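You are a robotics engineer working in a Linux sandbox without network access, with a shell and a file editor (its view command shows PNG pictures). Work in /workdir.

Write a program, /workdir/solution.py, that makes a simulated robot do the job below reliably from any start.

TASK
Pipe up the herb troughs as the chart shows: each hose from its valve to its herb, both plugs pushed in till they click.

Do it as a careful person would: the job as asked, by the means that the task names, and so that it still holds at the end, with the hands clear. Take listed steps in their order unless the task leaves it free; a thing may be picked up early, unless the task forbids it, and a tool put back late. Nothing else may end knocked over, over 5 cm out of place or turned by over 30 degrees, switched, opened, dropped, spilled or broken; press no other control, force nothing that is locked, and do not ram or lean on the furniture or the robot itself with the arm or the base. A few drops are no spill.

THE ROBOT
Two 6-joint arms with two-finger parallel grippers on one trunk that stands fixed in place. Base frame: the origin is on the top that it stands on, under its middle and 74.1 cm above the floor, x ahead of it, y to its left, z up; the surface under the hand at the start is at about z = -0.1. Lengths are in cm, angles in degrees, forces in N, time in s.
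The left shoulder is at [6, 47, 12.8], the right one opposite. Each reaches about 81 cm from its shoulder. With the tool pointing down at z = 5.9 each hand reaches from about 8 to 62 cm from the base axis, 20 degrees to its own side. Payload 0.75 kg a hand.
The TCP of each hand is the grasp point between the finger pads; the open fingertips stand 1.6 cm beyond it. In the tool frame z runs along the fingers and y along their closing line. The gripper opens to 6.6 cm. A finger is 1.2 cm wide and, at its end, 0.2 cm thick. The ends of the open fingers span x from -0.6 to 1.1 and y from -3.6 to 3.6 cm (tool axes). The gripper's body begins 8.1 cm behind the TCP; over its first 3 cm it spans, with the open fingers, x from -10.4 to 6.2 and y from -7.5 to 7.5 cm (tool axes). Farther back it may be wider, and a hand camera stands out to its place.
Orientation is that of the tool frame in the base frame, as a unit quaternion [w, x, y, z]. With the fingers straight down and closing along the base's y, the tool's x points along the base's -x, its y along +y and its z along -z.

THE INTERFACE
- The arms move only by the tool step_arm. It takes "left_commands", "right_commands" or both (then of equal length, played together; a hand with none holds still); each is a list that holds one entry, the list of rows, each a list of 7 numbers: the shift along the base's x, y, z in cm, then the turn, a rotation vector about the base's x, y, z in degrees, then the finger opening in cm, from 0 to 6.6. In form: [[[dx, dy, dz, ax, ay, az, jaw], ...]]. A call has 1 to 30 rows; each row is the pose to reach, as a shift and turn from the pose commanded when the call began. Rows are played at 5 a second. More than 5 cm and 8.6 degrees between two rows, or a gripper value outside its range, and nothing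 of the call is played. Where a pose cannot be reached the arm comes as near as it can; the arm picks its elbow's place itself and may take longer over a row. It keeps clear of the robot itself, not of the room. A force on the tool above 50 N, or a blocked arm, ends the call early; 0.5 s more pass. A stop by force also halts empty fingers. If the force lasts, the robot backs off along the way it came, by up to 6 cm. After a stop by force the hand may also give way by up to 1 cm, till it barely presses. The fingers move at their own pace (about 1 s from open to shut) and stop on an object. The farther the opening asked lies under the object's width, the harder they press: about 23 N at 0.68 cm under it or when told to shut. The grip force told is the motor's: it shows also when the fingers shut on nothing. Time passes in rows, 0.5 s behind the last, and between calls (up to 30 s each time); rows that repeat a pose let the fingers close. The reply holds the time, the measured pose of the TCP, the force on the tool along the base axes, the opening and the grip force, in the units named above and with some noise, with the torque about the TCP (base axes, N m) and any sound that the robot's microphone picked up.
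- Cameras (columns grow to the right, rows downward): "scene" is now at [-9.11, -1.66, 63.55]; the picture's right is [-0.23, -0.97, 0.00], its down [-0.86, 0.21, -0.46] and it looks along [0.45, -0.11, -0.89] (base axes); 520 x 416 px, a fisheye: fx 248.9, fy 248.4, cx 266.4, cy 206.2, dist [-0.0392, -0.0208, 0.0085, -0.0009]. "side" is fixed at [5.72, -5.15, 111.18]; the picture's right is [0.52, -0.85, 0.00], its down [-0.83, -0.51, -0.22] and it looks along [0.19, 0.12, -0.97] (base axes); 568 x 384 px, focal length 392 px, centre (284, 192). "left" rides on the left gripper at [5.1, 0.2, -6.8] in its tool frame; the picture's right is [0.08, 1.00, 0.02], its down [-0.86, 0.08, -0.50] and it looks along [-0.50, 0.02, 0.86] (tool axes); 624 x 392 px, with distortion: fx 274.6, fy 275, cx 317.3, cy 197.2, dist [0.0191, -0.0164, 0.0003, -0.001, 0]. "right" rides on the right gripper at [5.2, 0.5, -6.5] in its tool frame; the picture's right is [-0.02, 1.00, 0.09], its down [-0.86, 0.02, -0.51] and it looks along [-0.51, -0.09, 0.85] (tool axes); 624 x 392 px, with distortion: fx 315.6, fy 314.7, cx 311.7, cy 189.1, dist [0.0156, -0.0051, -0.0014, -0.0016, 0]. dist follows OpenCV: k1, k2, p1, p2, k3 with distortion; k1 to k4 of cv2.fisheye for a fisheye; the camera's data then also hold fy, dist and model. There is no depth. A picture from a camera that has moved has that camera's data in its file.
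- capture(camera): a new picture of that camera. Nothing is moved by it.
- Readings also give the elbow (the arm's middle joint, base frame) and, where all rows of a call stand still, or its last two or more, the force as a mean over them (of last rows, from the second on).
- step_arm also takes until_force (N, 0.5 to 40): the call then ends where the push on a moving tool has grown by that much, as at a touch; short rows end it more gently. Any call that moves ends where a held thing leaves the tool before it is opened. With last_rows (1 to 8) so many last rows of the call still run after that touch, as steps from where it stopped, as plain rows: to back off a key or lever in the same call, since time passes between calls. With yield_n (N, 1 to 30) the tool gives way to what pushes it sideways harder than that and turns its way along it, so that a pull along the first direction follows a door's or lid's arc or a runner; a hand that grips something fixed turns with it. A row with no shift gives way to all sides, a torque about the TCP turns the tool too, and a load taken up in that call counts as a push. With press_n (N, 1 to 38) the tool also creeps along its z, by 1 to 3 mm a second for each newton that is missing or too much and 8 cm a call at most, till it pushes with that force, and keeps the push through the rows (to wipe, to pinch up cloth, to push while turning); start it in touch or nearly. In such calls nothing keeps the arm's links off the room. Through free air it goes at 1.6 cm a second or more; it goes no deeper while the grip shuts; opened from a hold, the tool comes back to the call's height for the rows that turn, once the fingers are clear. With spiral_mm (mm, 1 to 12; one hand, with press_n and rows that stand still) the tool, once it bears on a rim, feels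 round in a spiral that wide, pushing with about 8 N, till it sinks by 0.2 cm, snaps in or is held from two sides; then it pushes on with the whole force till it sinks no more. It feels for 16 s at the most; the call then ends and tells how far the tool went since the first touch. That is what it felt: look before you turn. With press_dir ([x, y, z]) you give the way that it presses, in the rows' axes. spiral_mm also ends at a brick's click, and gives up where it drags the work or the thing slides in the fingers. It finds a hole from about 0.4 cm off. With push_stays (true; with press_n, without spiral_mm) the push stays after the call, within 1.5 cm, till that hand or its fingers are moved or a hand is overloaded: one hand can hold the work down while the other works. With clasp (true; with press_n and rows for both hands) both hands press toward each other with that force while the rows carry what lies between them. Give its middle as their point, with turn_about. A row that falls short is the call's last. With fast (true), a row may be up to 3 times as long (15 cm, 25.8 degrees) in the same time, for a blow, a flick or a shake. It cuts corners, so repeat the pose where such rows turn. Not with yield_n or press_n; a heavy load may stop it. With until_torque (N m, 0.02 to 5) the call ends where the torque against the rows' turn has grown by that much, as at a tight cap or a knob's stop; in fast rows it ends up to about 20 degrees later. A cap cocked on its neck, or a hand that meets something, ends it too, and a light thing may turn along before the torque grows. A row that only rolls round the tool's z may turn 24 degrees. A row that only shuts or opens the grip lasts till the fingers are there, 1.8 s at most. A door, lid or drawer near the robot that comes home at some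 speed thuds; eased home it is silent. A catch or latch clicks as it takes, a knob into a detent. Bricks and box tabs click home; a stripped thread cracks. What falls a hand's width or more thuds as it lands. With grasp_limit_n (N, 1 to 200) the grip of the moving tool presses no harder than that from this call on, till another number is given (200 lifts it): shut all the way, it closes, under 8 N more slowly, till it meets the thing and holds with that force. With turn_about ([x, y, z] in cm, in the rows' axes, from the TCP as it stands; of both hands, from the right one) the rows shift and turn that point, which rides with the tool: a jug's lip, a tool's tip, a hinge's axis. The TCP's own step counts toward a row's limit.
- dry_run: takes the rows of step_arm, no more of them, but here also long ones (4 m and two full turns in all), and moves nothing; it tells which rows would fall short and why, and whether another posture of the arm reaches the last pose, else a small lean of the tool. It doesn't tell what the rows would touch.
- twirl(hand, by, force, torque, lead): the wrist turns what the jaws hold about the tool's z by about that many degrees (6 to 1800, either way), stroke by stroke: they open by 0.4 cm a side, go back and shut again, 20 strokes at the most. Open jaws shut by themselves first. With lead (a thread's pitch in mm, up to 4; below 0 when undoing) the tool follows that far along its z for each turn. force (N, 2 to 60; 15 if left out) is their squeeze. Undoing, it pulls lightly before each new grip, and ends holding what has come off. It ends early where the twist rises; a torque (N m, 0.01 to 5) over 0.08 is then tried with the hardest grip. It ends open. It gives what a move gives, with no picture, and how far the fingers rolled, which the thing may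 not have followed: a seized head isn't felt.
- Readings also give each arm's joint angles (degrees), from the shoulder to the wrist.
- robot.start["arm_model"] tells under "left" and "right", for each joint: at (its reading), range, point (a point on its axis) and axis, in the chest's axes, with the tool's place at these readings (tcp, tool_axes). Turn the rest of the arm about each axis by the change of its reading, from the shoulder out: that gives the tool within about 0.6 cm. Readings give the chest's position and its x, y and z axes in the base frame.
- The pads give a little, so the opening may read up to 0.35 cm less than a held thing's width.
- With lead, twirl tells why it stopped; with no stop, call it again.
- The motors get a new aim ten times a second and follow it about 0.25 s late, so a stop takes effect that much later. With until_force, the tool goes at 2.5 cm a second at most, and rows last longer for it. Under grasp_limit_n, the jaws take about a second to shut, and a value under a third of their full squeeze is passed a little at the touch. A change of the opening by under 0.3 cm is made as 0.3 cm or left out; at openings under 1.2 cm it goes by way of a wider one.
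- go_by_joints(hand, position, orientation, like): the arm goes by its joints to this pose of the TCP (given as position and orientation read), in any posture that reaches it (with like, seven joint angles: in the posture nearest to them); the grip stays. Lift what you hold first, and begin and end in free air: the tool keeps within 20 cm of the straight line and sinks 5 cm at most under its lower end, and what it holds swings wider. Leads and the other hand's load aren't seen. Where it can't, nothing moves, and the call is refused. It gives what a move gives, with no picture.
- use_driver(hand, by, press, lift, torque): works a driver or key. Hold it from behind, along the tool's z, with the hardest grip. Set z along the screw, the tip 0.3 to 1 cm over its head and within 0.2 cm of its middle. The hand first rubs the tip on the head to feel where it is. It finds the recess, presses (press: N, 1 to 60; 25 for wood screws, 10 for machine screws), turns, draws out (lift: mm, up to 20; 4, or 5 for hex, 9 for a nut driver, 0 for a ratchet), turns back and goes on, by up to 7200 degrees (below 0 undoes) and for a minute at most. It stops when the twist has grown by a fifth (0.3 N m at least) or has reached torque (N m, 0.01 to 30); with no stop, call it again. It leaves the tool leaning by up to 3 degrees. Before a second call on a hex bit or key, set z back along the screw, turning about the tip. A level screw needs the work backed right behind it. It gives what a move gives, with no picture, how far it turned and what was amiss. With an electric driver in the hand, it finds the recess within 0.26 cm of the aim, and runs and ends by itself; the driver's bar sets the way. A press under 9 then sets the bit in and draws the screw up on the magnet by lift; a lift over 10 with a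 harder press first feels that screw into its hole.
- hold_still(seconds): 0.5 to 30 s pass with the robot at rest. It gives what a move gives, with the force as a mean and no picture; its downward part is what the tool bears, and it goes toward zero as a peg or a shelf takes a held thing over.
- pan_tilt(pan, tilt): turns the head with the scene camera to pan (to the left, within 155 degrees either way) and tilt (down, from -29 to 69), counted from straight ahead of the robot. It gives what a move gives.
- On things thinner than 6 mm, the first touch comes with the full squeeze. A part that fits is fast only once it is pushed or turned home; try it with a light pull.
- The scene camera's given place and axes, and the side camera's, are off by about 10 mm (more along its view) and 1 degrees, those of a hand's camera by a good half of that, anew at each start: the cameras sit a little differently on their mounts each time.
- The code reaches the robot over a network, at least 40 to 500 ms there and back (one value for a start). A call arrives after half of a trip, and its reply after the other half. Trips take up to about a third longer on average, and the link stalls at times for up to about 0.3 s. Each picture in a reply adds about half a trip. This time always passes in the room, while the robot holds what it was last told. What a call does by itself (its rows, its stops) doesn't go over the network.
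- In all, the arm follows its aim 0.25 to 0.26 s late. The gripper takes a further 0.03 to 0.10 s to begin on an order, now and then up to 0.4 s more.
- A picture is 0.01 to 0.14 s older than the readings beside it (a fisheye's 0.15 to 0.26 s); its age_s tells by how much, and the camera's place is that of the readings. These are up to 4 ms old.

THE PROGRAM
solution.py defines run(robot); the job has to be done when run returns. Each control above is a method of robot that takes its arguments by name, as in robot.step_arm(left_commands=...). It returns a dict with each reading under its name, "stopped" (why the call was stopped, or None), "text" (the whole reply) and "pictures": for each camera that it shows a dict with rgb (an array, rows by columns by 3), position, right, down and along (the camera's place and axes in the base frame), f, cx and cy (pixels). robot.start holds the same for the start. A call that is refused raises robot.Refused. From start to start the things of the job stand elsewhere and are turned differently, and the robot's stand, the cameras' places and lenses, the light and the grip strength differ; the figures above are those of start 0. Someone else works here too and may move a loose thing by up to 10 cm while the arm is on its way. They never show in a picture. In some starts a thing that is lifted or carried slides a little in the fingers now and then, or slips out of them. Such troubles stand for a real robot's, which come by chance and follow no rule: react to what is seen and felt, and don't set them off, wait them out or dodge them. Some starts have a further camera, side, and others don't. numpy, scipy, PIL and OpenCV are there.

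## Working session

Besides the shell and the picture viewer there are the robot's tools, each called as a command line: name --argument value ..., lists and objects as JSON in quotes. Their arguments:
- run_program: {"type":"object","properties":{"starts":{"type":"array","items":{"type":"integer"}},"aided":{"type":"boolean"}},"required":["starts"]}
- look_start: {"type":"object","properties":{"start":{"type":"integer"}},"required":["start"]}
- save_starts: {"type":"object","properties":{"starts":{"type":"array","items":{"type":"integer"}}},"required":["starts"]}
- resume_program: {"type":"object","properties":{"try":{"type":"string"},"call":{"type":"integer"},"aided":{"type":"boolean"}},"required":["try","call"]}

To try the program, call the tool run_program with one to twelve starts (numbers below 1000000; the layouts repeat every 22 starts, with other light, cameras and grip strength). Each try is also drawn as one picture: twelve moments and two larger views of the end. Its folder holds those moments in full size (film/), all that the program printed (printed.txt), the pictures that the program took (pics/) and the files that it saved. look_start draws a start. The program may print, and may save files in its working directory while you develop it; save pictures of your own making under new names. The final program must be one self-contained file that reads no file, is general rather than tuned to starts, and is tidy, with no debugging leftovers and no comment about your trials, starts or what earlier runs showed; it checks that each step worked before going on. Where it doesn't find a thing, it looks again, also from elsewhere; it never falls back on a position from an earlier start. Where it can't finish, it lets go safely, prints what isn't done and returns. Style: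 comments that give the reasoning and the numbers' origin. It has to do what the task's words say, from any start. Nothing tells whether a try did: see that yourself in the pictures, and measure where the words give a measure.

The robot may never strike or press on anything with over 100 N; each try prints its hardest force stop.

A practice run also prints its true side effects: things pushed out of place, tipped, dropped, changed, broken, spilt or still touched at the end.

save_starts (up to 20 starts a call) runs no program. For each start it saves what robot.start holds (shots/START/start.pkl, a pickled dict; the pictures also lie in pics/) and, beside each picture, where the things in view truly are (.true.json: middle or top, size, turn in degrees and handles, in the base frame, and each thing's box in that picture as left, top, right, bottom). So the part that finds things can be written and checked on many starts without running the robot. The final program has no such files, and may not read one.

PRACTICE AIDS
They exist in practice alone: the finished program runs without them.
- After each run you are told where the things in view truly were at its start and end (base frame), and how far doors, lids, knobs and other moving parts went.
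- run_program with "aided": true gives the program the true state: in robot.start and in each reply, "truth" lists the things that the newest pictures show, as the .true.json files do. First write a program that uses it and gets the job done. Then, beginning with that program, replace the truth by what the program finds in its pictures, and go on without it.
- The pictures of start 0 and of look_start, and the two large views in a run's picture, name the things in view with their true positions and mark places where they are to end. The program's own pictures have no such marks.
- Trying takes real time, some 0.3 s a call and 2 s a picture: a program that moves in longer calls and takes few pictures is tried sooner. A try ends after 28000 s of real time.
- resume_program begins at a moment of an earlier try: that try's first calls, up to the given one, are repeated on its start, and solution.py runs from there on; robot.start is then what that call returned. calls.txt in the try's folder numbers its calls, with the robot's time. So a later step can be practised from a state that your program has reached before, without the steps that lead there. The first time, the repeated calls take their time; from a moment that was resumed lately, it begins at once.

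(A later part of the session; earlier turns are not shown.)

```bash
cd /workdir && cat parts/30_*.py
```

```text
# ---------------------------------------------------------------------------
# Pictures, and learning from the outlines in them
# ---------------------------------------------------------------------------
class Belief:
    """One Kalman filter for all that is uncertain: the errors of the joints and
    cameras, the table's height, the parts' size and where the things are."""

    def __init__(self):
        self.x, self.cov = np.zeros(0), np.zeros((0, 0))
        self.room = self.add([-0.3, 1.0], [0.7, 0.025])

    @property
    def table(self):
        return self.x[self.room[0]]

    @property
    def size(self):
        return self.x[self.room[1]]

    def add(self, values, sigma):
        index = len(self.x) + np.arange(len(sigma))
        self.x, self.cov = np.pad(self.x, (0, len(index))), np.pad(self.cov, (0, len(index)))
        self.reset(index, values, sigma)
        return index

    def reset(self, index, values, sigma):
        self.x[index] = values
        self.cov[index] = self.cov[:, index] = 0
        self.loosen(index, sigma)

    def loosen(self, index, sigma):
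        self.cov[index, index] += np.square(sigma)

    def fade(self, index, keep, sigma):
        self.x[index] *= keep
        self.cov[index] *= keep
        self.cov[:, index] *= keep
        self.loosen(index, sigma * np.sqrt(1 - keep ** 2))


def camera_pose(picture):
    axes = np.array([picture["right"], picture["down"], picture["along"]], float).T
    return np.array(picture["position"], float), square_up(axes)


class View:
    """A picture with its camera, which rides on an arm if one is given."""

    def __init__(self, picture, belief, mount, arm=None):
        self.belief, self.mount, self.arm = belief, mount, arm
        self.index = np.r_[mount, arm.offsets, arm.wander] if arm else mount
        self.given = arm.camera if arm else camera_pose(picture)
        self.f = np.array([picture["f"], picture.get("fy", picture["f"])], float)
        self.centre = np.array([picture["cx"], picture["cy"]], float)
        self.dist = np.array(picture.get("dist", np.zeros(5)), float)
        self.fisheye = picture.get("model") == "fisheye"
        self.place()
        raw = np.asarray(picture["rgb"], np.float32)
        self.table_colour = self.find_table_colour(raw)
        self.rgb = raw / self.table_colour      # this takes out exposure and colour cast
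        self.grey = self.rgb.mean(axis=2)
        self.masks = colour_masks(blur(self.rgb, 0.5 if self.fisheye else 1.0))
        self.hidden = np.zeros(self.grey.shape, bool)       # where the robot hides the room

    def find_table_colour(self, raw):
        """The table is what most of the pale pixels show that look steeply down."""
        uv = np.mgrid[4:raw.shape[1]:8, 4:raw.shape[0]:8].reshape(2, -1).T
        rgb, rays = raw[uv[:, 1], uv[:, 0]], self.rays(uv)
        table = (rays[:, 2] < -0.6) & ((rays[:, 0] > 0.2) | bool(self.arm))
        known = self.arm and self.arm.table_colour
        if known is None:
            table &= (rgb.min(axis=1) > 0.4 * rgb.max(axis=1)) & (rgb.max(axis=1) > 50) & (rgb[:, 0] > 0.75 * rgb[:, 1])
            return np.median(rgb[table] if table.any() else rgb, axis=0)
        # Close up little of it shows, and that in the hand's shadow, about half as bright.
        share = rgb / known
        table &= share.min(axis=1) > np.maximum(0.72 * share.max(axis=1), 0.3)
        return np.median(rgb[table], axis=0) if table.sum() > 100 else 0.45 * known

    def place(self):
        """Puts the camera where the belief has it; rot's columns are right, down and along."""
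        (p, rot), error = self.given, self.belief.x[self.mount]
        hand, axes = self.arm.pose() if self.arm else (np.zeros(3), np.eye(3))
        self.p, self.rot = hand + axes @ (p + rot @ error[:3]), axes @ rot @ turn(error[3:])

    def project(self, points):
        c = (np.asarray(points, float) - self.p) @ self.rot
        xy = c[..., :2] / np.maximum(c[..., 2:], 0.1)
        r2, k = (xy ** 2).sum(axis=-1, keepdims=True), self.dist
        if self.fisheye:
            r = np.sqrt(r2) + 1e-9
            t = np.arctan(r)
            xy = xy * t * (1 + k[0] * t ** 2 + k[1] * t ** 4 + k[2] * t ** 6 + k[3] * t ** 8) / r
        else:
            r2 = np.minimum(r2, 3.0)    # beyond the picture the polynomial would fold back
            shear = np.clip(xy, -2, 2) @ k[[3, 2]]
            xy = xy * (1 + k[0] * r2 + k[1] * r2 ** 2 + k[4] * r2 ** 3 + 2 * shear[..., None]) + r2 * k[[3, 2]]
        return xy * self.f + self.centre

    def rays(self, pixels):
        matrix = np.array([[self.f[0], 0, self.centre[0]], [0, self.f[1], self.centre[1]], [0, 0, 1]])
        undistort = cv2.fisheye.undistortPoints if self.fisheye else cv2.undistortPoints
        xy = undistort(np.array(pixels, float).reshape(-1, 1, 2), matrix, self.dist).reshape(-1, 2)
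        return unit(np.c_[xy, np.ones(len(xy))] @ self.rot.T)

    def on_level(self, pixels, z):
        rays = self.rays(pixels)
        return self.p + rays * ((z - self.p[2]) / np.minimum(rays[:, 2:], -1e-3))

    def sample(self, image, points):
        return pixels_at(image, self.project(points))

    def fill(self, points, grow=0):
        """Mask of the points' convex hull in the picture."""
        mask = np.zeros(self.grey.shape, np.uint8)
        corners = np.clip(self.project(points), -20000, 20000).round().astype(np.int32)
        cv2.fillConvexPoly(mask, cv2.convexHull(corners), 1)
        return widen(mask, grow)


def pixels_at(image, uv):
    """The image at subpixel places, zero outside it."""
    image, uv = np.asarray(image, np.float32), np.asarray(uv, np.float32)
    rows = uv.reshape(uv.shape[0] if uv.ndim > 2 else 1, -1, 2)
    return cv2.remap(image, rows, None, cv2.INTER_LINEAR).reshape(uv.shape[:-1] + image.shape[2:])


def widen(mask, by):
    disc = cv2.getStructuringElement(cv2.MORPH_ELLIPSE, (2 * by + 1, 2 * by + 1))
    return cv2.dilate(mask.astype(np.uint8), disc) > 0


def blur(image, sigma):
    return cv2.GaussianBlur(np.asarray(image, np.float32), (0, 0), sigma)


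def blobs(mask, least):
    """The pixels (column, row) of each patch of a mask, the largest first."""
    count, labels = cv2.connectedComponents(mask.astype(np.uint8))
    areas = np.bincount(labels.ravel())
    return [np.argwhere(labels == k)[:, ::-1] for k in np.argsort(-areas) if k and areas[k] >= least]


def colour_masks(rgb):
    """Sorts pixels by colour, the table being (1, 1, 1). The limits lie in the
    gaps between the parts' clusters of hue and saturation."""
    hue, saturation, value = np.moveaxis(cv2.cvtColor(rgb, cv2.COLOR_RGB2HSV), -1, 0)
    hue = (hue + 60) % 360 - 60
    strong = (saturation > 0.42) & (value > 0.16)
    warm = strong & (hue > -22) & (hue < 33)
    red = rgb[..., 1] < 0.36 * rgb[..., 0]
    return {"red": warm & (red | (hue < 6)),
            "orange": warm & ~red & (hue >= 6),
            "yellow": strong & (hue >= 33) & (hue < 65),
            "blue": strong & (hue > 205) & (hue < 240) & (saturation > 0.5),
            "white": (saturation < 0.42) & (rgb[..., 2] > 0.45) & (rgb[..., 2] > 0.9 * value),
            "clay": warm,
            "black": value < 0.25,
            "green": (hue > 112) & (hue < 185) & (saturation > 0.18) & (value > 0.08) & (value < 1.0)}


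# Weights of red, green and blue that bring a colour out and are blind to the
# table and its shadows. Being linear, they leave a blurred edge in its place.
TINTS = {"red": (1, -0.5, -0.5), "orange": (1, 0, -1), "yellow": (0.3, 0.7, -1), "blue": (-1, 0, 1),
         "white": (0, 0, 1), "clay": (1, -0.5, -0.5), "green": (-0.8, 1, -0.2)}
TINT, DARK = 0, 1       # the two feature images in which a thing's edges are sought


class Thing:
    """Something whose pose is learnt from its outlines in a picture. A subclass
    gives colour, index (its entries in the belief), frame() and edges()."""

    def world(self, points):
        origin, axes = self.frame()
        return origin + np.asarray(points, float) @ axes.T

    def outline(self, view, feature, corners, count, sign=1, beside=(), before=()):
        """Edge points round a convex part, as rows of place (3), outward normal in
        the picture (2) and feature. The feature falls outward if sign is 1.
        Only points are kept that show beside, or before, the other parts given."""
        corners = np.asarray(corners, float)
        uv = view.project(self.world(corners)).astype(np.float32)
        ring = cv2.convexHull(uv, returnPoints=False).ravel()
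        starts, sides = corners[ring], corners[np.roll(ring, -1)] - corners[ring]
        rays = unit(self.world(starts) - view.p)
        swept = np.r_[0, np.cumsum(norm(np.roll(rays, -1, axis=0) - rays))]
        at = np.interp((np.arange(count) + 0.5) / count * swept[-1], swept, np.arange(len(swept)))
        k = at.astype(int)
        points = starts[k] + sides[k] * (at - k)[:, None]
        uv = view.project(self.world(points))
        normals = unit(view.project(self.world(points + 0.01 * unit(sides[k]))) - uv)[:, ::-1] * [sign, -sign]
        shown = np.ones(count, bool)
        for part in beside:
            shown &= pixels_at(view.fill(self.world(part), 1), uv) < 0.5
        for part in before:
            shown &= pixels_at(view.fill(self.world(part)), uv) > 0.5
        return np.c_[points, normals, np.full(count, feature)][shown]

    def features(self, view):
        """The tint and darkness images, scaled so that a proper edge is a step of 1."""
        own = view.masks[self.colour] & (~view.hidden | self.in_front)
        expected = own & view.fill(self.world(self.edges(view)[:, :3]))
        own = expected if expected.sum() > 60 else own
        if own.sum() < 20:
            return None
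        tint = view.rgb @ np.float32(TINTS[self.colour])
        return np.array([tint / max(np.median(tint[own]), 0.02), -view.grey / np.median(view.grey[own])])


class Fit:
    """Moves a thing and the camera, within what the belief allows, until the
    thing's outlines lie on the picture's edges. The unknowns z are counted in
    the belief's standard deviations."""

    def __init__(self, view, thing, seed=0):
        self.view, self.thing, self.belief = view, thing, view.belief
        self.index = np.r_[view.index, thing.index].astype(int)
        self.prior = self.belief.x[self.index].copy()
        self.root = np.linalg.cholesky(self.belief.cov[np.ix_(self.index, self.index)])
        self.z = np.zeros(len(self.index))
        ahead = (thing.frame()[0] - view.p) @ view.rot[:, 2] > 2
        self.features = thing.features(view) if ahead else None
        self.clear = ~view.hidden | thing.in_front
        self.met = self.seen = 0.0
        if self.features is not None:
            self.search(np.random.default_rng(seed))
            self.refine()
            self.suppose(0 * self.z)

    def suppose(self, z):
        self.belief.x[self.index] = self.prior + self.root @ z
        self.view.place()

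    def linearise(self):
        """The edge points, their pixels, and how these move with z."""
        def pixels(z):
            self.suppose(z)
            return self.view.project(self.thing.world(edges[:, :3]))

        self.suppose(self.z)
        edges = self.thing.edges(self.view)
        moved = np.stack([pixels(self.z + 1e-3 * e) for e in np.eye(len(self.z))], axis=-1)
        uv = pixels(self.z)
        return edges, uv, (moved - uv[..., None]) / 1e-3

    def search(self, rng):
        """Random search that narrows round by round (cross-entropy method). It
        scores poses on edge maps that are smeared as wide as the poses scatter."""
        near = self.clear & widen(self.view.masks[self.thing.colour], 7)
        slopes = [np.dstack(np.gradient(blur(image, 1.0))[::-1] * near) for image in self.features]
        slopes = [np.clip(np.dstack([-slope, slope]) - 0.04, 0, 0.25) for slope in slopes]
        ways, scatter = None, 2.0 * np.eye(6)
        for step in range(16):
            edges, uv, jac = self.linearise()
            inside = (abs(uv / self.view.centre - 1) < 1.1).all(axis=1)
            if inside.sum() < 8:
                return
            edges, uv, jac = edges[inside], uv[inside], jac[inside]
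            if ways is None:    # a rigid thing's picture can change in six ways only
                ways = np.linalg.svd(jac.reshape(-1, len(self.z)), full_matrices=False)[2][:6]
            trials = rng.multivariate_normal(np.zeros(6), scatter, 1500)
            shifts = np.moveaxis(jac @ ways.T @ trials.T, -1, 0)
            spread = np.median(norm(shifts[:100]))
            if spread < 1.5:
                return
            width = 1 + 2 * int(np.clip(0.35 * spread, 1, 25))
            facing = np.maximum(np.c_[edges[:, 3:5], -edges[:, 3:5]], 0)
            score = -0.1 * norm(self.z + trials @ ways) ** 2
            # Print has dark edges too, so the colour leads the first rounds.
            for feature in np.unique(edges[:, 5]).astype(int)[:1 + (step >= 3)]:
                own = edges[:, 5] == feature
                smeared = width * cv2.blur(cv2.blur(slopes[feature], (width, width)), (width, width))
                hits = np.einsum("tnk,nk->tn", pixels_at(smeared, (uv + shifts)[:, own]), facing[own])
                score += np.minimum(hits, 0.7).sum(axis=1)
            best = trials[np.argsort(-score)[:50]]
            self.z += best[:20].mean(axis=0) @ ways
            scatter = 1.3 * np.cov(best.T)

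    def refine(self):
        """Gauss-Newton steps towards the steepest fall across each edge point."""
        for reach in (5, 3, 2):
            edges, uv, jac = self.linearise()
            if len(edges) < 8:
                return
            normals = edges[:, 3:5]
            offsets = np.arange(-reach - 2, reach + 2.01, 0.5)
            track = uv[:, None] + offsets[:, None] * normals[:, None]
            visible = pixels_at(self.clear, track).min(axis=1) > 0.99
            track[..., 1] += edges[:, 5:] * len(self.clear)     # the feature images lie below one another
            # Three tracks side by side even out the grain.
            aside = (normals[:, ::-1] * [1, -1])[:, None]
            profile = np.mean([pixels_at(np.vstack(self.features), track + k * aside) for k in (-1, 0, 1)], axis=0)
            fall = -2 * ndimage.gaussian_filter1d(profile, 1.4, axis=1, order=1)
            k = 3 + (fall * np.exp(-0.5 * (offsets / reach) ** 2))[:, 3:-3].argmax(axis=1)
            low, peak, high = (fall[np.arange(len(k)), k + d] for d in (-1, 0, 1))
            gap = offsets[k] + 0.5 * np.clip(0.5 * (high - low) / np.maximum(2 * peak - low - high, 1e-6), -1, 1)
            # A sharp unit step falls by about 0.35 a pixel; grain by under 0.03.
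            trust = np.clip((peak - 0.03) / 0.09, 0, 1) * visible
            # An edge is good to half a pixel, and the models to half a millimetre.
            slack = np.hypot(0.5, 0.04 * self.view.f[0] / norm(self.thing.world(edges[:, :3]) - self.view.p))
            jac = np.einsum("ni,nij->nj", normals, jac)
            for _ in range(4):
                # Neighbouring points share their errors, so each counts a quarter.
                weight = 0.25 * trust / slack ** 2 / (1 + (2 * gap / (reach * slack)) ** 2)
                self.information = jac.T @ (jac * weight[:, None]) + np.eye(len(self.z))
                step = np.linalg.solve(self.information, jac.T @ (weight * gap) - self.z)
                self.z += step
                gap = gap - jac @ step
        self.seen = visible.sum()
        self.met = ((abs(gap) < 1.5 * slack) & (trust > 0.3)).sum() / max(self.seen, 1)
        self.dev = (edges, uv, gap, trust, visible, slack)

    @property
    def worth(self):
        """The edge points met, less a toll for straining the belief."""
        return self.met * self.seen - 0.3 * self.z @ self.z

    def values(self, index):
        """What the fit makes of some of the belief's entries."""
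        x = self.belief.x.copy()
        x[self.index] = self.prior + self.root @ self.z
        return x[index]

    def accept(self, met=0.5, seen=15):
        """Lets the belief learn from the fit, if that share of that many points was met."""
        if self.met < met or self.seen < seen:
            return False
        gain = np.linalg.solve(self.root, self.belief.cov[self.index]).T
        self.belief.x += gain @ self.z
        self.belief.cov -= gain @ (np.eye(len(self.z)) - np.linalg.inv(self.information)) @ gain.T
        self.belief.cov = (self.belief.cov + self.belief.cov.T) / 2
        self.view.place()
        return True


def best_fit(view, thing):
    """Fits the thing, searching anew while the fit is poor."""
    fits = [Fit(view, thing)]
    while len(fits) < 4 and fits[-1].met < 0.8:
        fits.append(Fit(view, thing, len(fits)))
    return max(fits, key=lambda fit: fit.worth)


def learn(view, thing, met=0.6, seen=15):
    """Tells whether the thing was found; if so, the belief has learnt from it."""
    return best_fit(view, thing).accept(met, seen)
```

```bash
cd /workdir && cat parts/40_*.py
```

```text
# ---------------------------------------------------------------------------
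# The things
# ---------------------------------------------------------------------------
def cuboid(xs, ys, zs):
    return np.array(list(itertools.product(xs, ys, zs)), float)


def circle(x, radius, y=0.0, z=0.0):
    """Points round a circle that faces along x."""
    angles = np.linspace(0, 2 * np.pi, 32, endpoint=False)
    return np.c_[np.full(32, x), y + radius * np.cos(angles), z + radius * np.sin(angles)]


def rounded(corners, radius):
    """Points on a cuboid whose edges are rounded off."""
    octant = unit(cuboid(*[[0, 0.45, 1]] * 3)[1:])
    return (corners[:, None] + radius * (octant - 1) * np.sign(corners - corners.mean(axis=0))[:, None]).reshape(-1, 3)


class Fingers(Thing):
    """An arm's own fingertips, which show how its camera sits on the hand."""

    colour, index, in_front = "black", [], True

    def __init__(self, arm):
        self.frame, self.gap = arm.pose, arm.opening / 2 + 0.02

    def wedge(self, side, length):
        """A finger's last cm: its end, 1 by 0.15 cm, and how it grows from there."""
        end = np.array([[-0.4, 0, 0], [0.6, 0, 0], [0.6, 0.15, 0], [-0.4, 0.15, 0]]) + [0, self.gap, FINGER_END]
        growth = np.array([[-0.295, 0.075, -1], [0.21, 0.075, -1], [0.21, 0.434, -1], [-0.295, 0.434, -1]])
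        return np.vstack([end, end + length * growth]) * [1, side, 1]

    def edges(self, view):
        edges = np.vstack([self.outline(view, TINT, self.wedge(side, 4.3), 90) for side in (1, -1)])
        return edges[edges[:, 2] > FINGER_END - 4]

    def features(self, view):
        return np.array([-view.grey, -view.grey])

    def hide(self, view):
        # Farther back the fingers bulge out of the wedge; there their blackness tells.
        for side in (1, -1):
            corners = self.wedge(side, 7.0)
            bulge = np.vstack([corners, corners[4:] + [0.3, 1.5 * side, 0]])
            view.hidden |= view.fill(self.world(corners), 3) | view.fill(self.world(bulge), 5) & widen(view.grey < 0.1, 2)


class Box(Thing):
    """The valve block or a trough. Its frame stands on the table under its
    middle, with x pointing the way that plugs go in."""

    in_front = False

    def __init__(self, belief, name, half_length, sockets):
        self.belief, self.name, self.half_length, self.sockets = belief, name, half_length, sockets
        self.is_trough = name != "valve block"
        self.colour = "clay" if self.is_trough else "green"
        self.pose = belief.add(0, np.ones(3))
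        self.index = np.r_[self.pose, belief.room]
        self.filled, self.labels = set(), {}        # by the socket's y
        self.marks = np.zeros((0, 6))               # points on the digits' edges, and the way into the paint
        if self.is_trough:
            self.body = cuboid(4.57 * SIGNS, half_length * SIGNS, [0.3, 9.19])
            plants = [cuboid([-3, 3], y + 3 * SIGNS, [9, 14]) for y in sockets]
            self.bulk = [cuboid(4.7 * SIGNS, (half_length + 0.2) * SIGNS, [0, 9.3]), *plants]
        else:       # the green part, which fills the front half of a grey foot
            self.body = rounded(cuboid([-FACE, 0.05], half_length * SIGNS, [2.09, 8.17]), 0.23)
            handles = cuboid([-4.0, -0.4], 8.5 * SIGNS, [8, 10])
            self.bulk = [self.body, cuboid(4.8 * SIGNS, (half_length + 0.7) * SIGNS, [0, 2.2]), handles]

    def frame(self):
        x, y, yaw = self.belief.x[self.pose]
        return np.array([x, y, self.belief.table]), self.belief.size * turn([0, 0, yaw])

    @property
    def yaw(self):
        return self.belief.x[self.pose[2]]

    def edges(self, view):
        edges = [self.outline(view, TINT, self.body, 70)]
        if view.arm is None:    # the scene camera shows no finer detail
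            return edges[0]
        for y in self.sockets:
            if y not in self.filled:
                edges.append(self.outline(view, DARK, circle(-FACE, HOLE_R, y, SOCKET_Z), 12))
            if y not in self.filled and self.is_trough:
                edges.append(self.outline(view, TINT, circle(-FACE, DISC_R, y, SOCKET_Z), 20, -1))
            if self.is_trough:
                label = cuboid([-FACE], y + LABEL_HALF[0] * SIGNS, LABEL_Z + LABEL_HALF[1] * SIGNS)
                edges.append(self.outline(view, TINT, label, 24, -1))
        if len(self.marks):
            points, inward = self.marks[:, :3], self.marks[:, 3:]
            normals = unit(view.project(self.world(points + 0.01 * inward)) - view.project(self.world(points)))
            edges.append(np.c_[points, normals, np.full(len(points), DARK)])
        return np.vstack(edges)

    def locate(self, view, allowed):
        """Looks for the box among the allowed pixels of a scene picture, unless it
        still shows best where it was. Tells whether it was found."""
        stayed = Fit(view, self).met
        if stayed > 0.8:
            return True
        patches = blobs(widen(view.masks[self.colour] & allowed, 2), 300)[:2]
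        before, sigma, guesses = (self.belief.x.copy(), self.belief.cov.copy()), [2.5, 2.5, 14], []
        for pixels, yaw in itertools.product(patches, range(-75, 76, 25)):
            place = view.on_level(pixels, self.belief.table + 5).mean(axis=0)
            self.belief.reset(self.pose, [*(place - self.body[:, 0].mean() * heading(yaw))[:2], yaw], sigma)
            fit = Fit(view, self)
            guesses.append((fit.met, *fit.values(self.pose)))
        if guesses and max(guesses)[0] > stayed + 0.1:
            self.belief.reset(self.pose, max(guesses)[1:], sigma)
            if learn(view, self):
                return True
        self.belief.x, self.belief.cov = before
        return stayed > 0.6

    def read_labels(self, view):
        for y in set(self.sockets) - set(self.labels):
            half, ink = ((2.65, 0.65), -1) if self.is_trough else ((0.8, 0.75), 1)
            label = lettering(view, self, -FACE, y - half[0] * SIGNS, LABEL_Z, half[1], ink)
            if label is not None:
                self.labels[y] = label
                if not self.is_trough:
                    self.trace_digit(view, y)

    def trace_digit(self, view, y):
        """Notes a digit's outline: between the fingers it is often all that shows of the block."""
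        steps = np.linspace(-0.72, 0.72, 60)
        field = cuboid([-FACE], y + steps, LABEL_Z + steps).reshape(60, 60, 3)
        patch = blur(view.sample(view.grey, self.world(field)), 1.0)
        paint = np.uint8(patch > np.percentile(patch, [20, 97]).mean())
        j, i = np.vstack(cv2.findContours(paint, cv2.RETR_LIST, cv2.CHAIN_APPROX_NONE)[0])[::10, 0].T
        inward = unit(np.dstack([0 * patch, *np.gradient(patch)]))
        self.marks = np.vstack([self.marks, np.c_[field[i, j], inward[i, j]]])


class Plug(Thing):
    """The plug that is being worked on, lying in the room or held by an arm.
    Its frame is at the barrel's middle, with x towards the spigot."""

    BARREL = np.vstack([circle(way * (BODY_HALF - bevel), BODY_R - 0.08 + bevel) for way in SIGNS for bevel in (0, 0.08)])
    SPIGOT = np.vstack([circle(BODY_HALF, SPIGOT_R), circle(TIP - 0.1, SPIGOT_R)])
    SLEEVE = np.vstack([circle(-BODY_HALF, SLEEVE_R), circle(-TIP, SLEEVE_END_R)])
    HOSE = np.vstack([circle(-TIP, SLEEVE_END_R), circle(-TIP - 2, 2 * HOSE_R)])

    def __init__(self, belief):
        self.belief, self.colour, self.arm = belief, None, None
        self.pose = belief.add(0, np.ones(5))       # place, yaw and pitch
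        self.index = np.r_[self.pose, belief.room]

    def expect(self, colour, place, yaw, sigma=(0.6, 0.6, 0.4, 10, 5)):
        """Starts from a rough sighting. The plug may rest on a hose or another plug."""
        self.colour, self.arm = colour, None
        self.belief.reset(self.pose, [*(place - self.belief.table * UP), yaw, 0], sigma)

    def take(self, arm):
        """From now on the plug rides with the hand, whose pads have centred and squared it."""
        (place, axes), (p, rot) = self.frame(), arm.pose()
        x, _, z = (place - p) @ rot
        way = axes[:, 0] @ rot @ TOOL_DOWN
        self.arm = arm
        self.belief.reset(self.pose, [x, 0, z, 180 * (way[0] < 0), pitch_of(way)], [0.2, 0.07, 0.2, 1.0, 4])

    def follow(self, view, drift, jump, met):
        """Measures the plug again. Mostly it has only drifted; that it has jumped is
        believed only if this fits clearly better. Tells whether it was made out."""
        self.belief.loosen(self.pose, drift)
        fit, steady = best_fit(view, self), self.belief.cov.copy()
        if fit.met < 0.8:
            self.belief.loosen(self.pose, jump)
            jumped = best_fit(view, self)
            if jumped.met > fit.met + 0.08 and jumped.worth > fit.worth + 3:
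                fit = jumped
            else:
                self.belief.cov = steady
        return fit.accept(met, 8)

    def hide(self, view):
        for part in (self.BARREL, self.SPIGOT, self.SLEEVE, self.HOSE):
            view.hidden |= view.fill(self.world(part), 2)

    @property
    def in_front(self):
        return self.arm is not None

    @property
    def place(self):
        return self.frame()[0]

    @property
    def way(self):
        return unit(self.frame()[1][:, 0])

    @property
    def tilt(self):
        """The tilt of the hand that holds it, when the plug is level."""
        return -self.belief.x[self.pose[4]]

    def frame(self):
        *place, yaw, pitch = self.belief.x[self.pose]
        axes = self.belief.size * turn([0, 0, yaw]) @ turn([0, -pitch, 0])
        if self.arm is None:
            return place + self.belief.table * UP, axes
        p, rot = self.arm.pose()
        return p + rot @ place, rot @ TOOL_DOWN @ axes

    def edges(self, view):
        return np.vstack([self.outline(view, TINT, self.BARREL, 50, beside=[self.SLEEVE, self.HOSE]),
                          self.outline(view, TINT, self.SLEEVE, 30, -1, beside=[self.HOSE], before=[self.BARREL]),
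                          self.outline(view, DARK, self.SLEEVE, 24, beside=[self.HOSE, self.BARREL]),
                          self.outline(view, DARK, self.SPIGOT, 10, beside=[self.BARREL])])

    def features(self, view):
        """In the fingers' shadow the barrel is a third as bright, so contrast is judged locally."""
        features = super().features(view)
        if features is not None:
            features[TINT] /= np.clip(blur(cv2.dilate(blur(features[TINT], 1), np.ones((15, 15))), 2), 0.4, 1)
        return features


class Chart(Thing):
    """The chart. Its frame is at the middle of its lower edge, with x into the board."""

    colour, in_front = "blue", False
    HALF, HEIGHT, RAISED, LEAN = 21.45, 30.5, 12.6, 12.0
    HEADER = cuboid([0], HALF * SIGNS, [25.7, HEIGHT])
    ROWS = 4.2 + 4.07 * np.arange(4, -1, -1)
    SWATCHES, DIGITS, WORDS = (9.9, -5.6), (18.3, 14.2), (-8.45, -20.6)     # places along y

    def __init__(self, belief):
        self.belief = belief
        self.pose = belief.add(0, np.ones(4))
        self.index = np.r_[self.pose, belief.room]

    def frame(self):
        x, y, z, yaw = self.belief.x[self.pose]
        return np.array([x, y, self.belief.table + z]), turn([0, 0, yaw]) @ turn([0, self.LEAN, 0])

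    def edges(self, view):
        swatches = [cuboid([0], y + 2.3 * SIGNS, z + 1.1 * SIGNS) for y in self.SWATCHES for z in self.ROWS]
        return np.vstack([self.outline(view, 0, self.HEADER, 80), *(self.outline(view, 1, s, 8) for s in swatches)])

    def features(self, view):
        return np.array([-view.grey, np.ptp(view.rgb, axis=2)])     # the header is dark, the swatches coloured

    def locate(self, view):
        """The header is the largest dark patch in front of the back wall."""
        height = self.belief.table + self.RAISED + 27.5
        for pixels in blobs((view.grey < 0.5) & view.fill(cuboid([45, 90], [-35, 35], [height])), 80)[:3]:
            x, y, _ = view.on_level([pixels.mean(axis=0)], height)[0]
            self.belief.reset(self.pose, [x - 5.8, y, self.RAISED, 0], [3, 3, 0.3, 5])
            if learn(view, self):
                return True
        return False

    def read(self, view):
        """Each row's colour, and the pictures of its valve number and its herb."""
        shares = [[view.sample(view.masks[colour], self.world(cuboid([0], self.SWATCHES, z + 0.4 * SIGNS))).mean()
                   for colour in COLOURS] for z in self.ROWS]
        colours = [COLOURS[k] for k in linear_sum_assignment(shares, maximize=True)[1]]
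        digits = [lettering(view, self, 0, self.DIGITS, z + 0.35, 2.0) for z in self.ROWS]
        words = [lettering(view, self, 0, self.WORDS, z + 0.3, 2.0) for z in self.ROWS]
        return colours, digits, words


def lettering(view, thing, x, ys, z, half_height, ink=-1):
    """The print in a field of a thing's face, cut to its own extent and brought to
    a common size; None if any of the field is hidden. ink is 1 for light print."""
    down, across = np.linspace(z + half_height, z - half_height, 40), np.linspace(*ys, 120)
    field = thing.world(cuboid([x], across, down).reshape(120, 40, 3).swapaxes(0, 1))
    if view.sample(~view.hidden, field).min() < 0.99:
        return None
    patch = ink * view.sample(view.grey, field)
    patch -= np.percentile(patch, 20)
    inked = patch > 0.5 * np.percentile(patch, 97)
    rows, columns = np.flatnonzero(inked.mean(axis=1) > 0.08), np.flatnonzero(inked.mean(axis=0) > 0.06)
    if len(rows) < 5 or len(columns) < 5:
        return None
    patch = patch[rows[0]:rows[-1] + 1, columns[0]:columns[-1] + 1]
    patch = blur(cv2.resize(patch, (48, 16), interpolation=cv2.INTER_AREA), 1.0).ravel()
    return unit(patch - patch.mean())


def trace_hose(view, ground, place, yaw, length):
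    """Follows the hose from a plug by a beam search for the blackest gently bent
    line. Returns its points, half a centimetre apart, and their blackness."""
    black = np.where(ground, ramp(view.rgb.max(axis=2), 0.55, 0.3), 0.3)      # what is hidden may be hose
    black = blur(black, 0.15 * view.f[0] / norm(place - view.p))
    paths = np.r_[(place - TIP * heading(yaw))[:2], view.belief.table + 0.4][None, None]
    ways, scores, bends = np.radians([yaw + 180.0]), np.zeros(1), np.radians([0, -5, 5, -12, 12, -22, 22])
    for _ in range(int(2 * length)):
        parent, bend = np.divmod(np.arange(len(ways) * len(bends)), len(bends))
        ways = ways[parent] + bends[bend]
        ends = paths[parent, -1] + 0.5 * np.c_[np.cos(ways), np.sin(ways), 0 * ways]
        scores = scores[parent] + view.sample(black, ends) - 4 * bends[bend] ** 2
        # Of paths that end alike only the best goes on.
        order = np.argsort(-scores)
        kept = order[np.sort(np.unique(np.c_[8 * ends, 12 * ways][order].round(), axis=0, return_index=True)[1])[:200]]
        paths, ways, scores = np.hstack([paths[parent[kept]], ends[kept, None]]), ways[kept], scores[kept]
    return paths[0], view.sample(black, paths[0])


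def find_plugs(view, colour, allowed, most=2):
    """Loose plugs of a colour among the allowed pixels, the clearest first, as
    (place, yaw). A plug is a barrel of colour with a black hose behind it."""
    mask, tint = view.masks[colour] & allowed, view.rgb @ np.float32(TINTS[colour])
    if colour == "white":   # it differs from the table round it by its brightness alone, most of all in blue
        window = (21, 21) if view.fisheye else (121, 121)
        around = cv2.blur(mask * tint, window) / (cv2.blur(np.float32(mask), window) + 1e-3)
        tint = 2.5 * (tint / (around + 1e-3) - 1.1)
    paint = mask * np.clip(tint / 0.5, 0, 1)
    pixels = np.argwhere(cv2.blur(paint, (3, 3)) > 0.6)[:, ::-1]
    if len(pixels) == 0:
        return []
    places = view.on_level(pixels[::1 + len(pixels) // 800], view.belief.table + BODY_R + 0.1)
    yaws = np.arange(-180, 180, 10)
    turns = np.array([turn([0, 0, yaw]).T for yaw in yaws])

    def mean(image, points):
        return view.sample(image, places[:, None, None] + points @ turns).mean(axis=-1)

    rim = np.vstack([cuboid([-0.8, 0, 0.8], 1.25 * SIGNS, [0]), cuboid(2.1 * SIGNS, 0.5 * SIGNS, [0])])
    dark = allowed * np.clip((0.85 - view.rgb.max(axis=2)) / 0.4, 0, 1)
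    score = (mean(paint, cuboid([-1, -0.5, 0, 0.5, 1], [-0.35, 0, 0.35], [0])) - 0.7 * mean(paint, rim)
             + 0.6 * mean(dark, cuboid(np.linspace(-3.8, -1.9, 5), [0], [-0.15]))
             - 0.25 * mean(dark, cuboid([3.0, 3.5, 4.0], [0], [-0.3])))
    found = []
    while len(found) < most and score.max() > 0.7:      # a clear plug scores about 1.4
        k, way = np.unravel_index(score.argmax(), score.shape)
        found.append((places[k], yaws[way]))
        offsets = (places - places[k]) @ turns[way].T
        score[(abs(offsets[:, 0]) < 2.2) & (abs(offsets[:, 1]) < 1.1)] = 0
    return found
```

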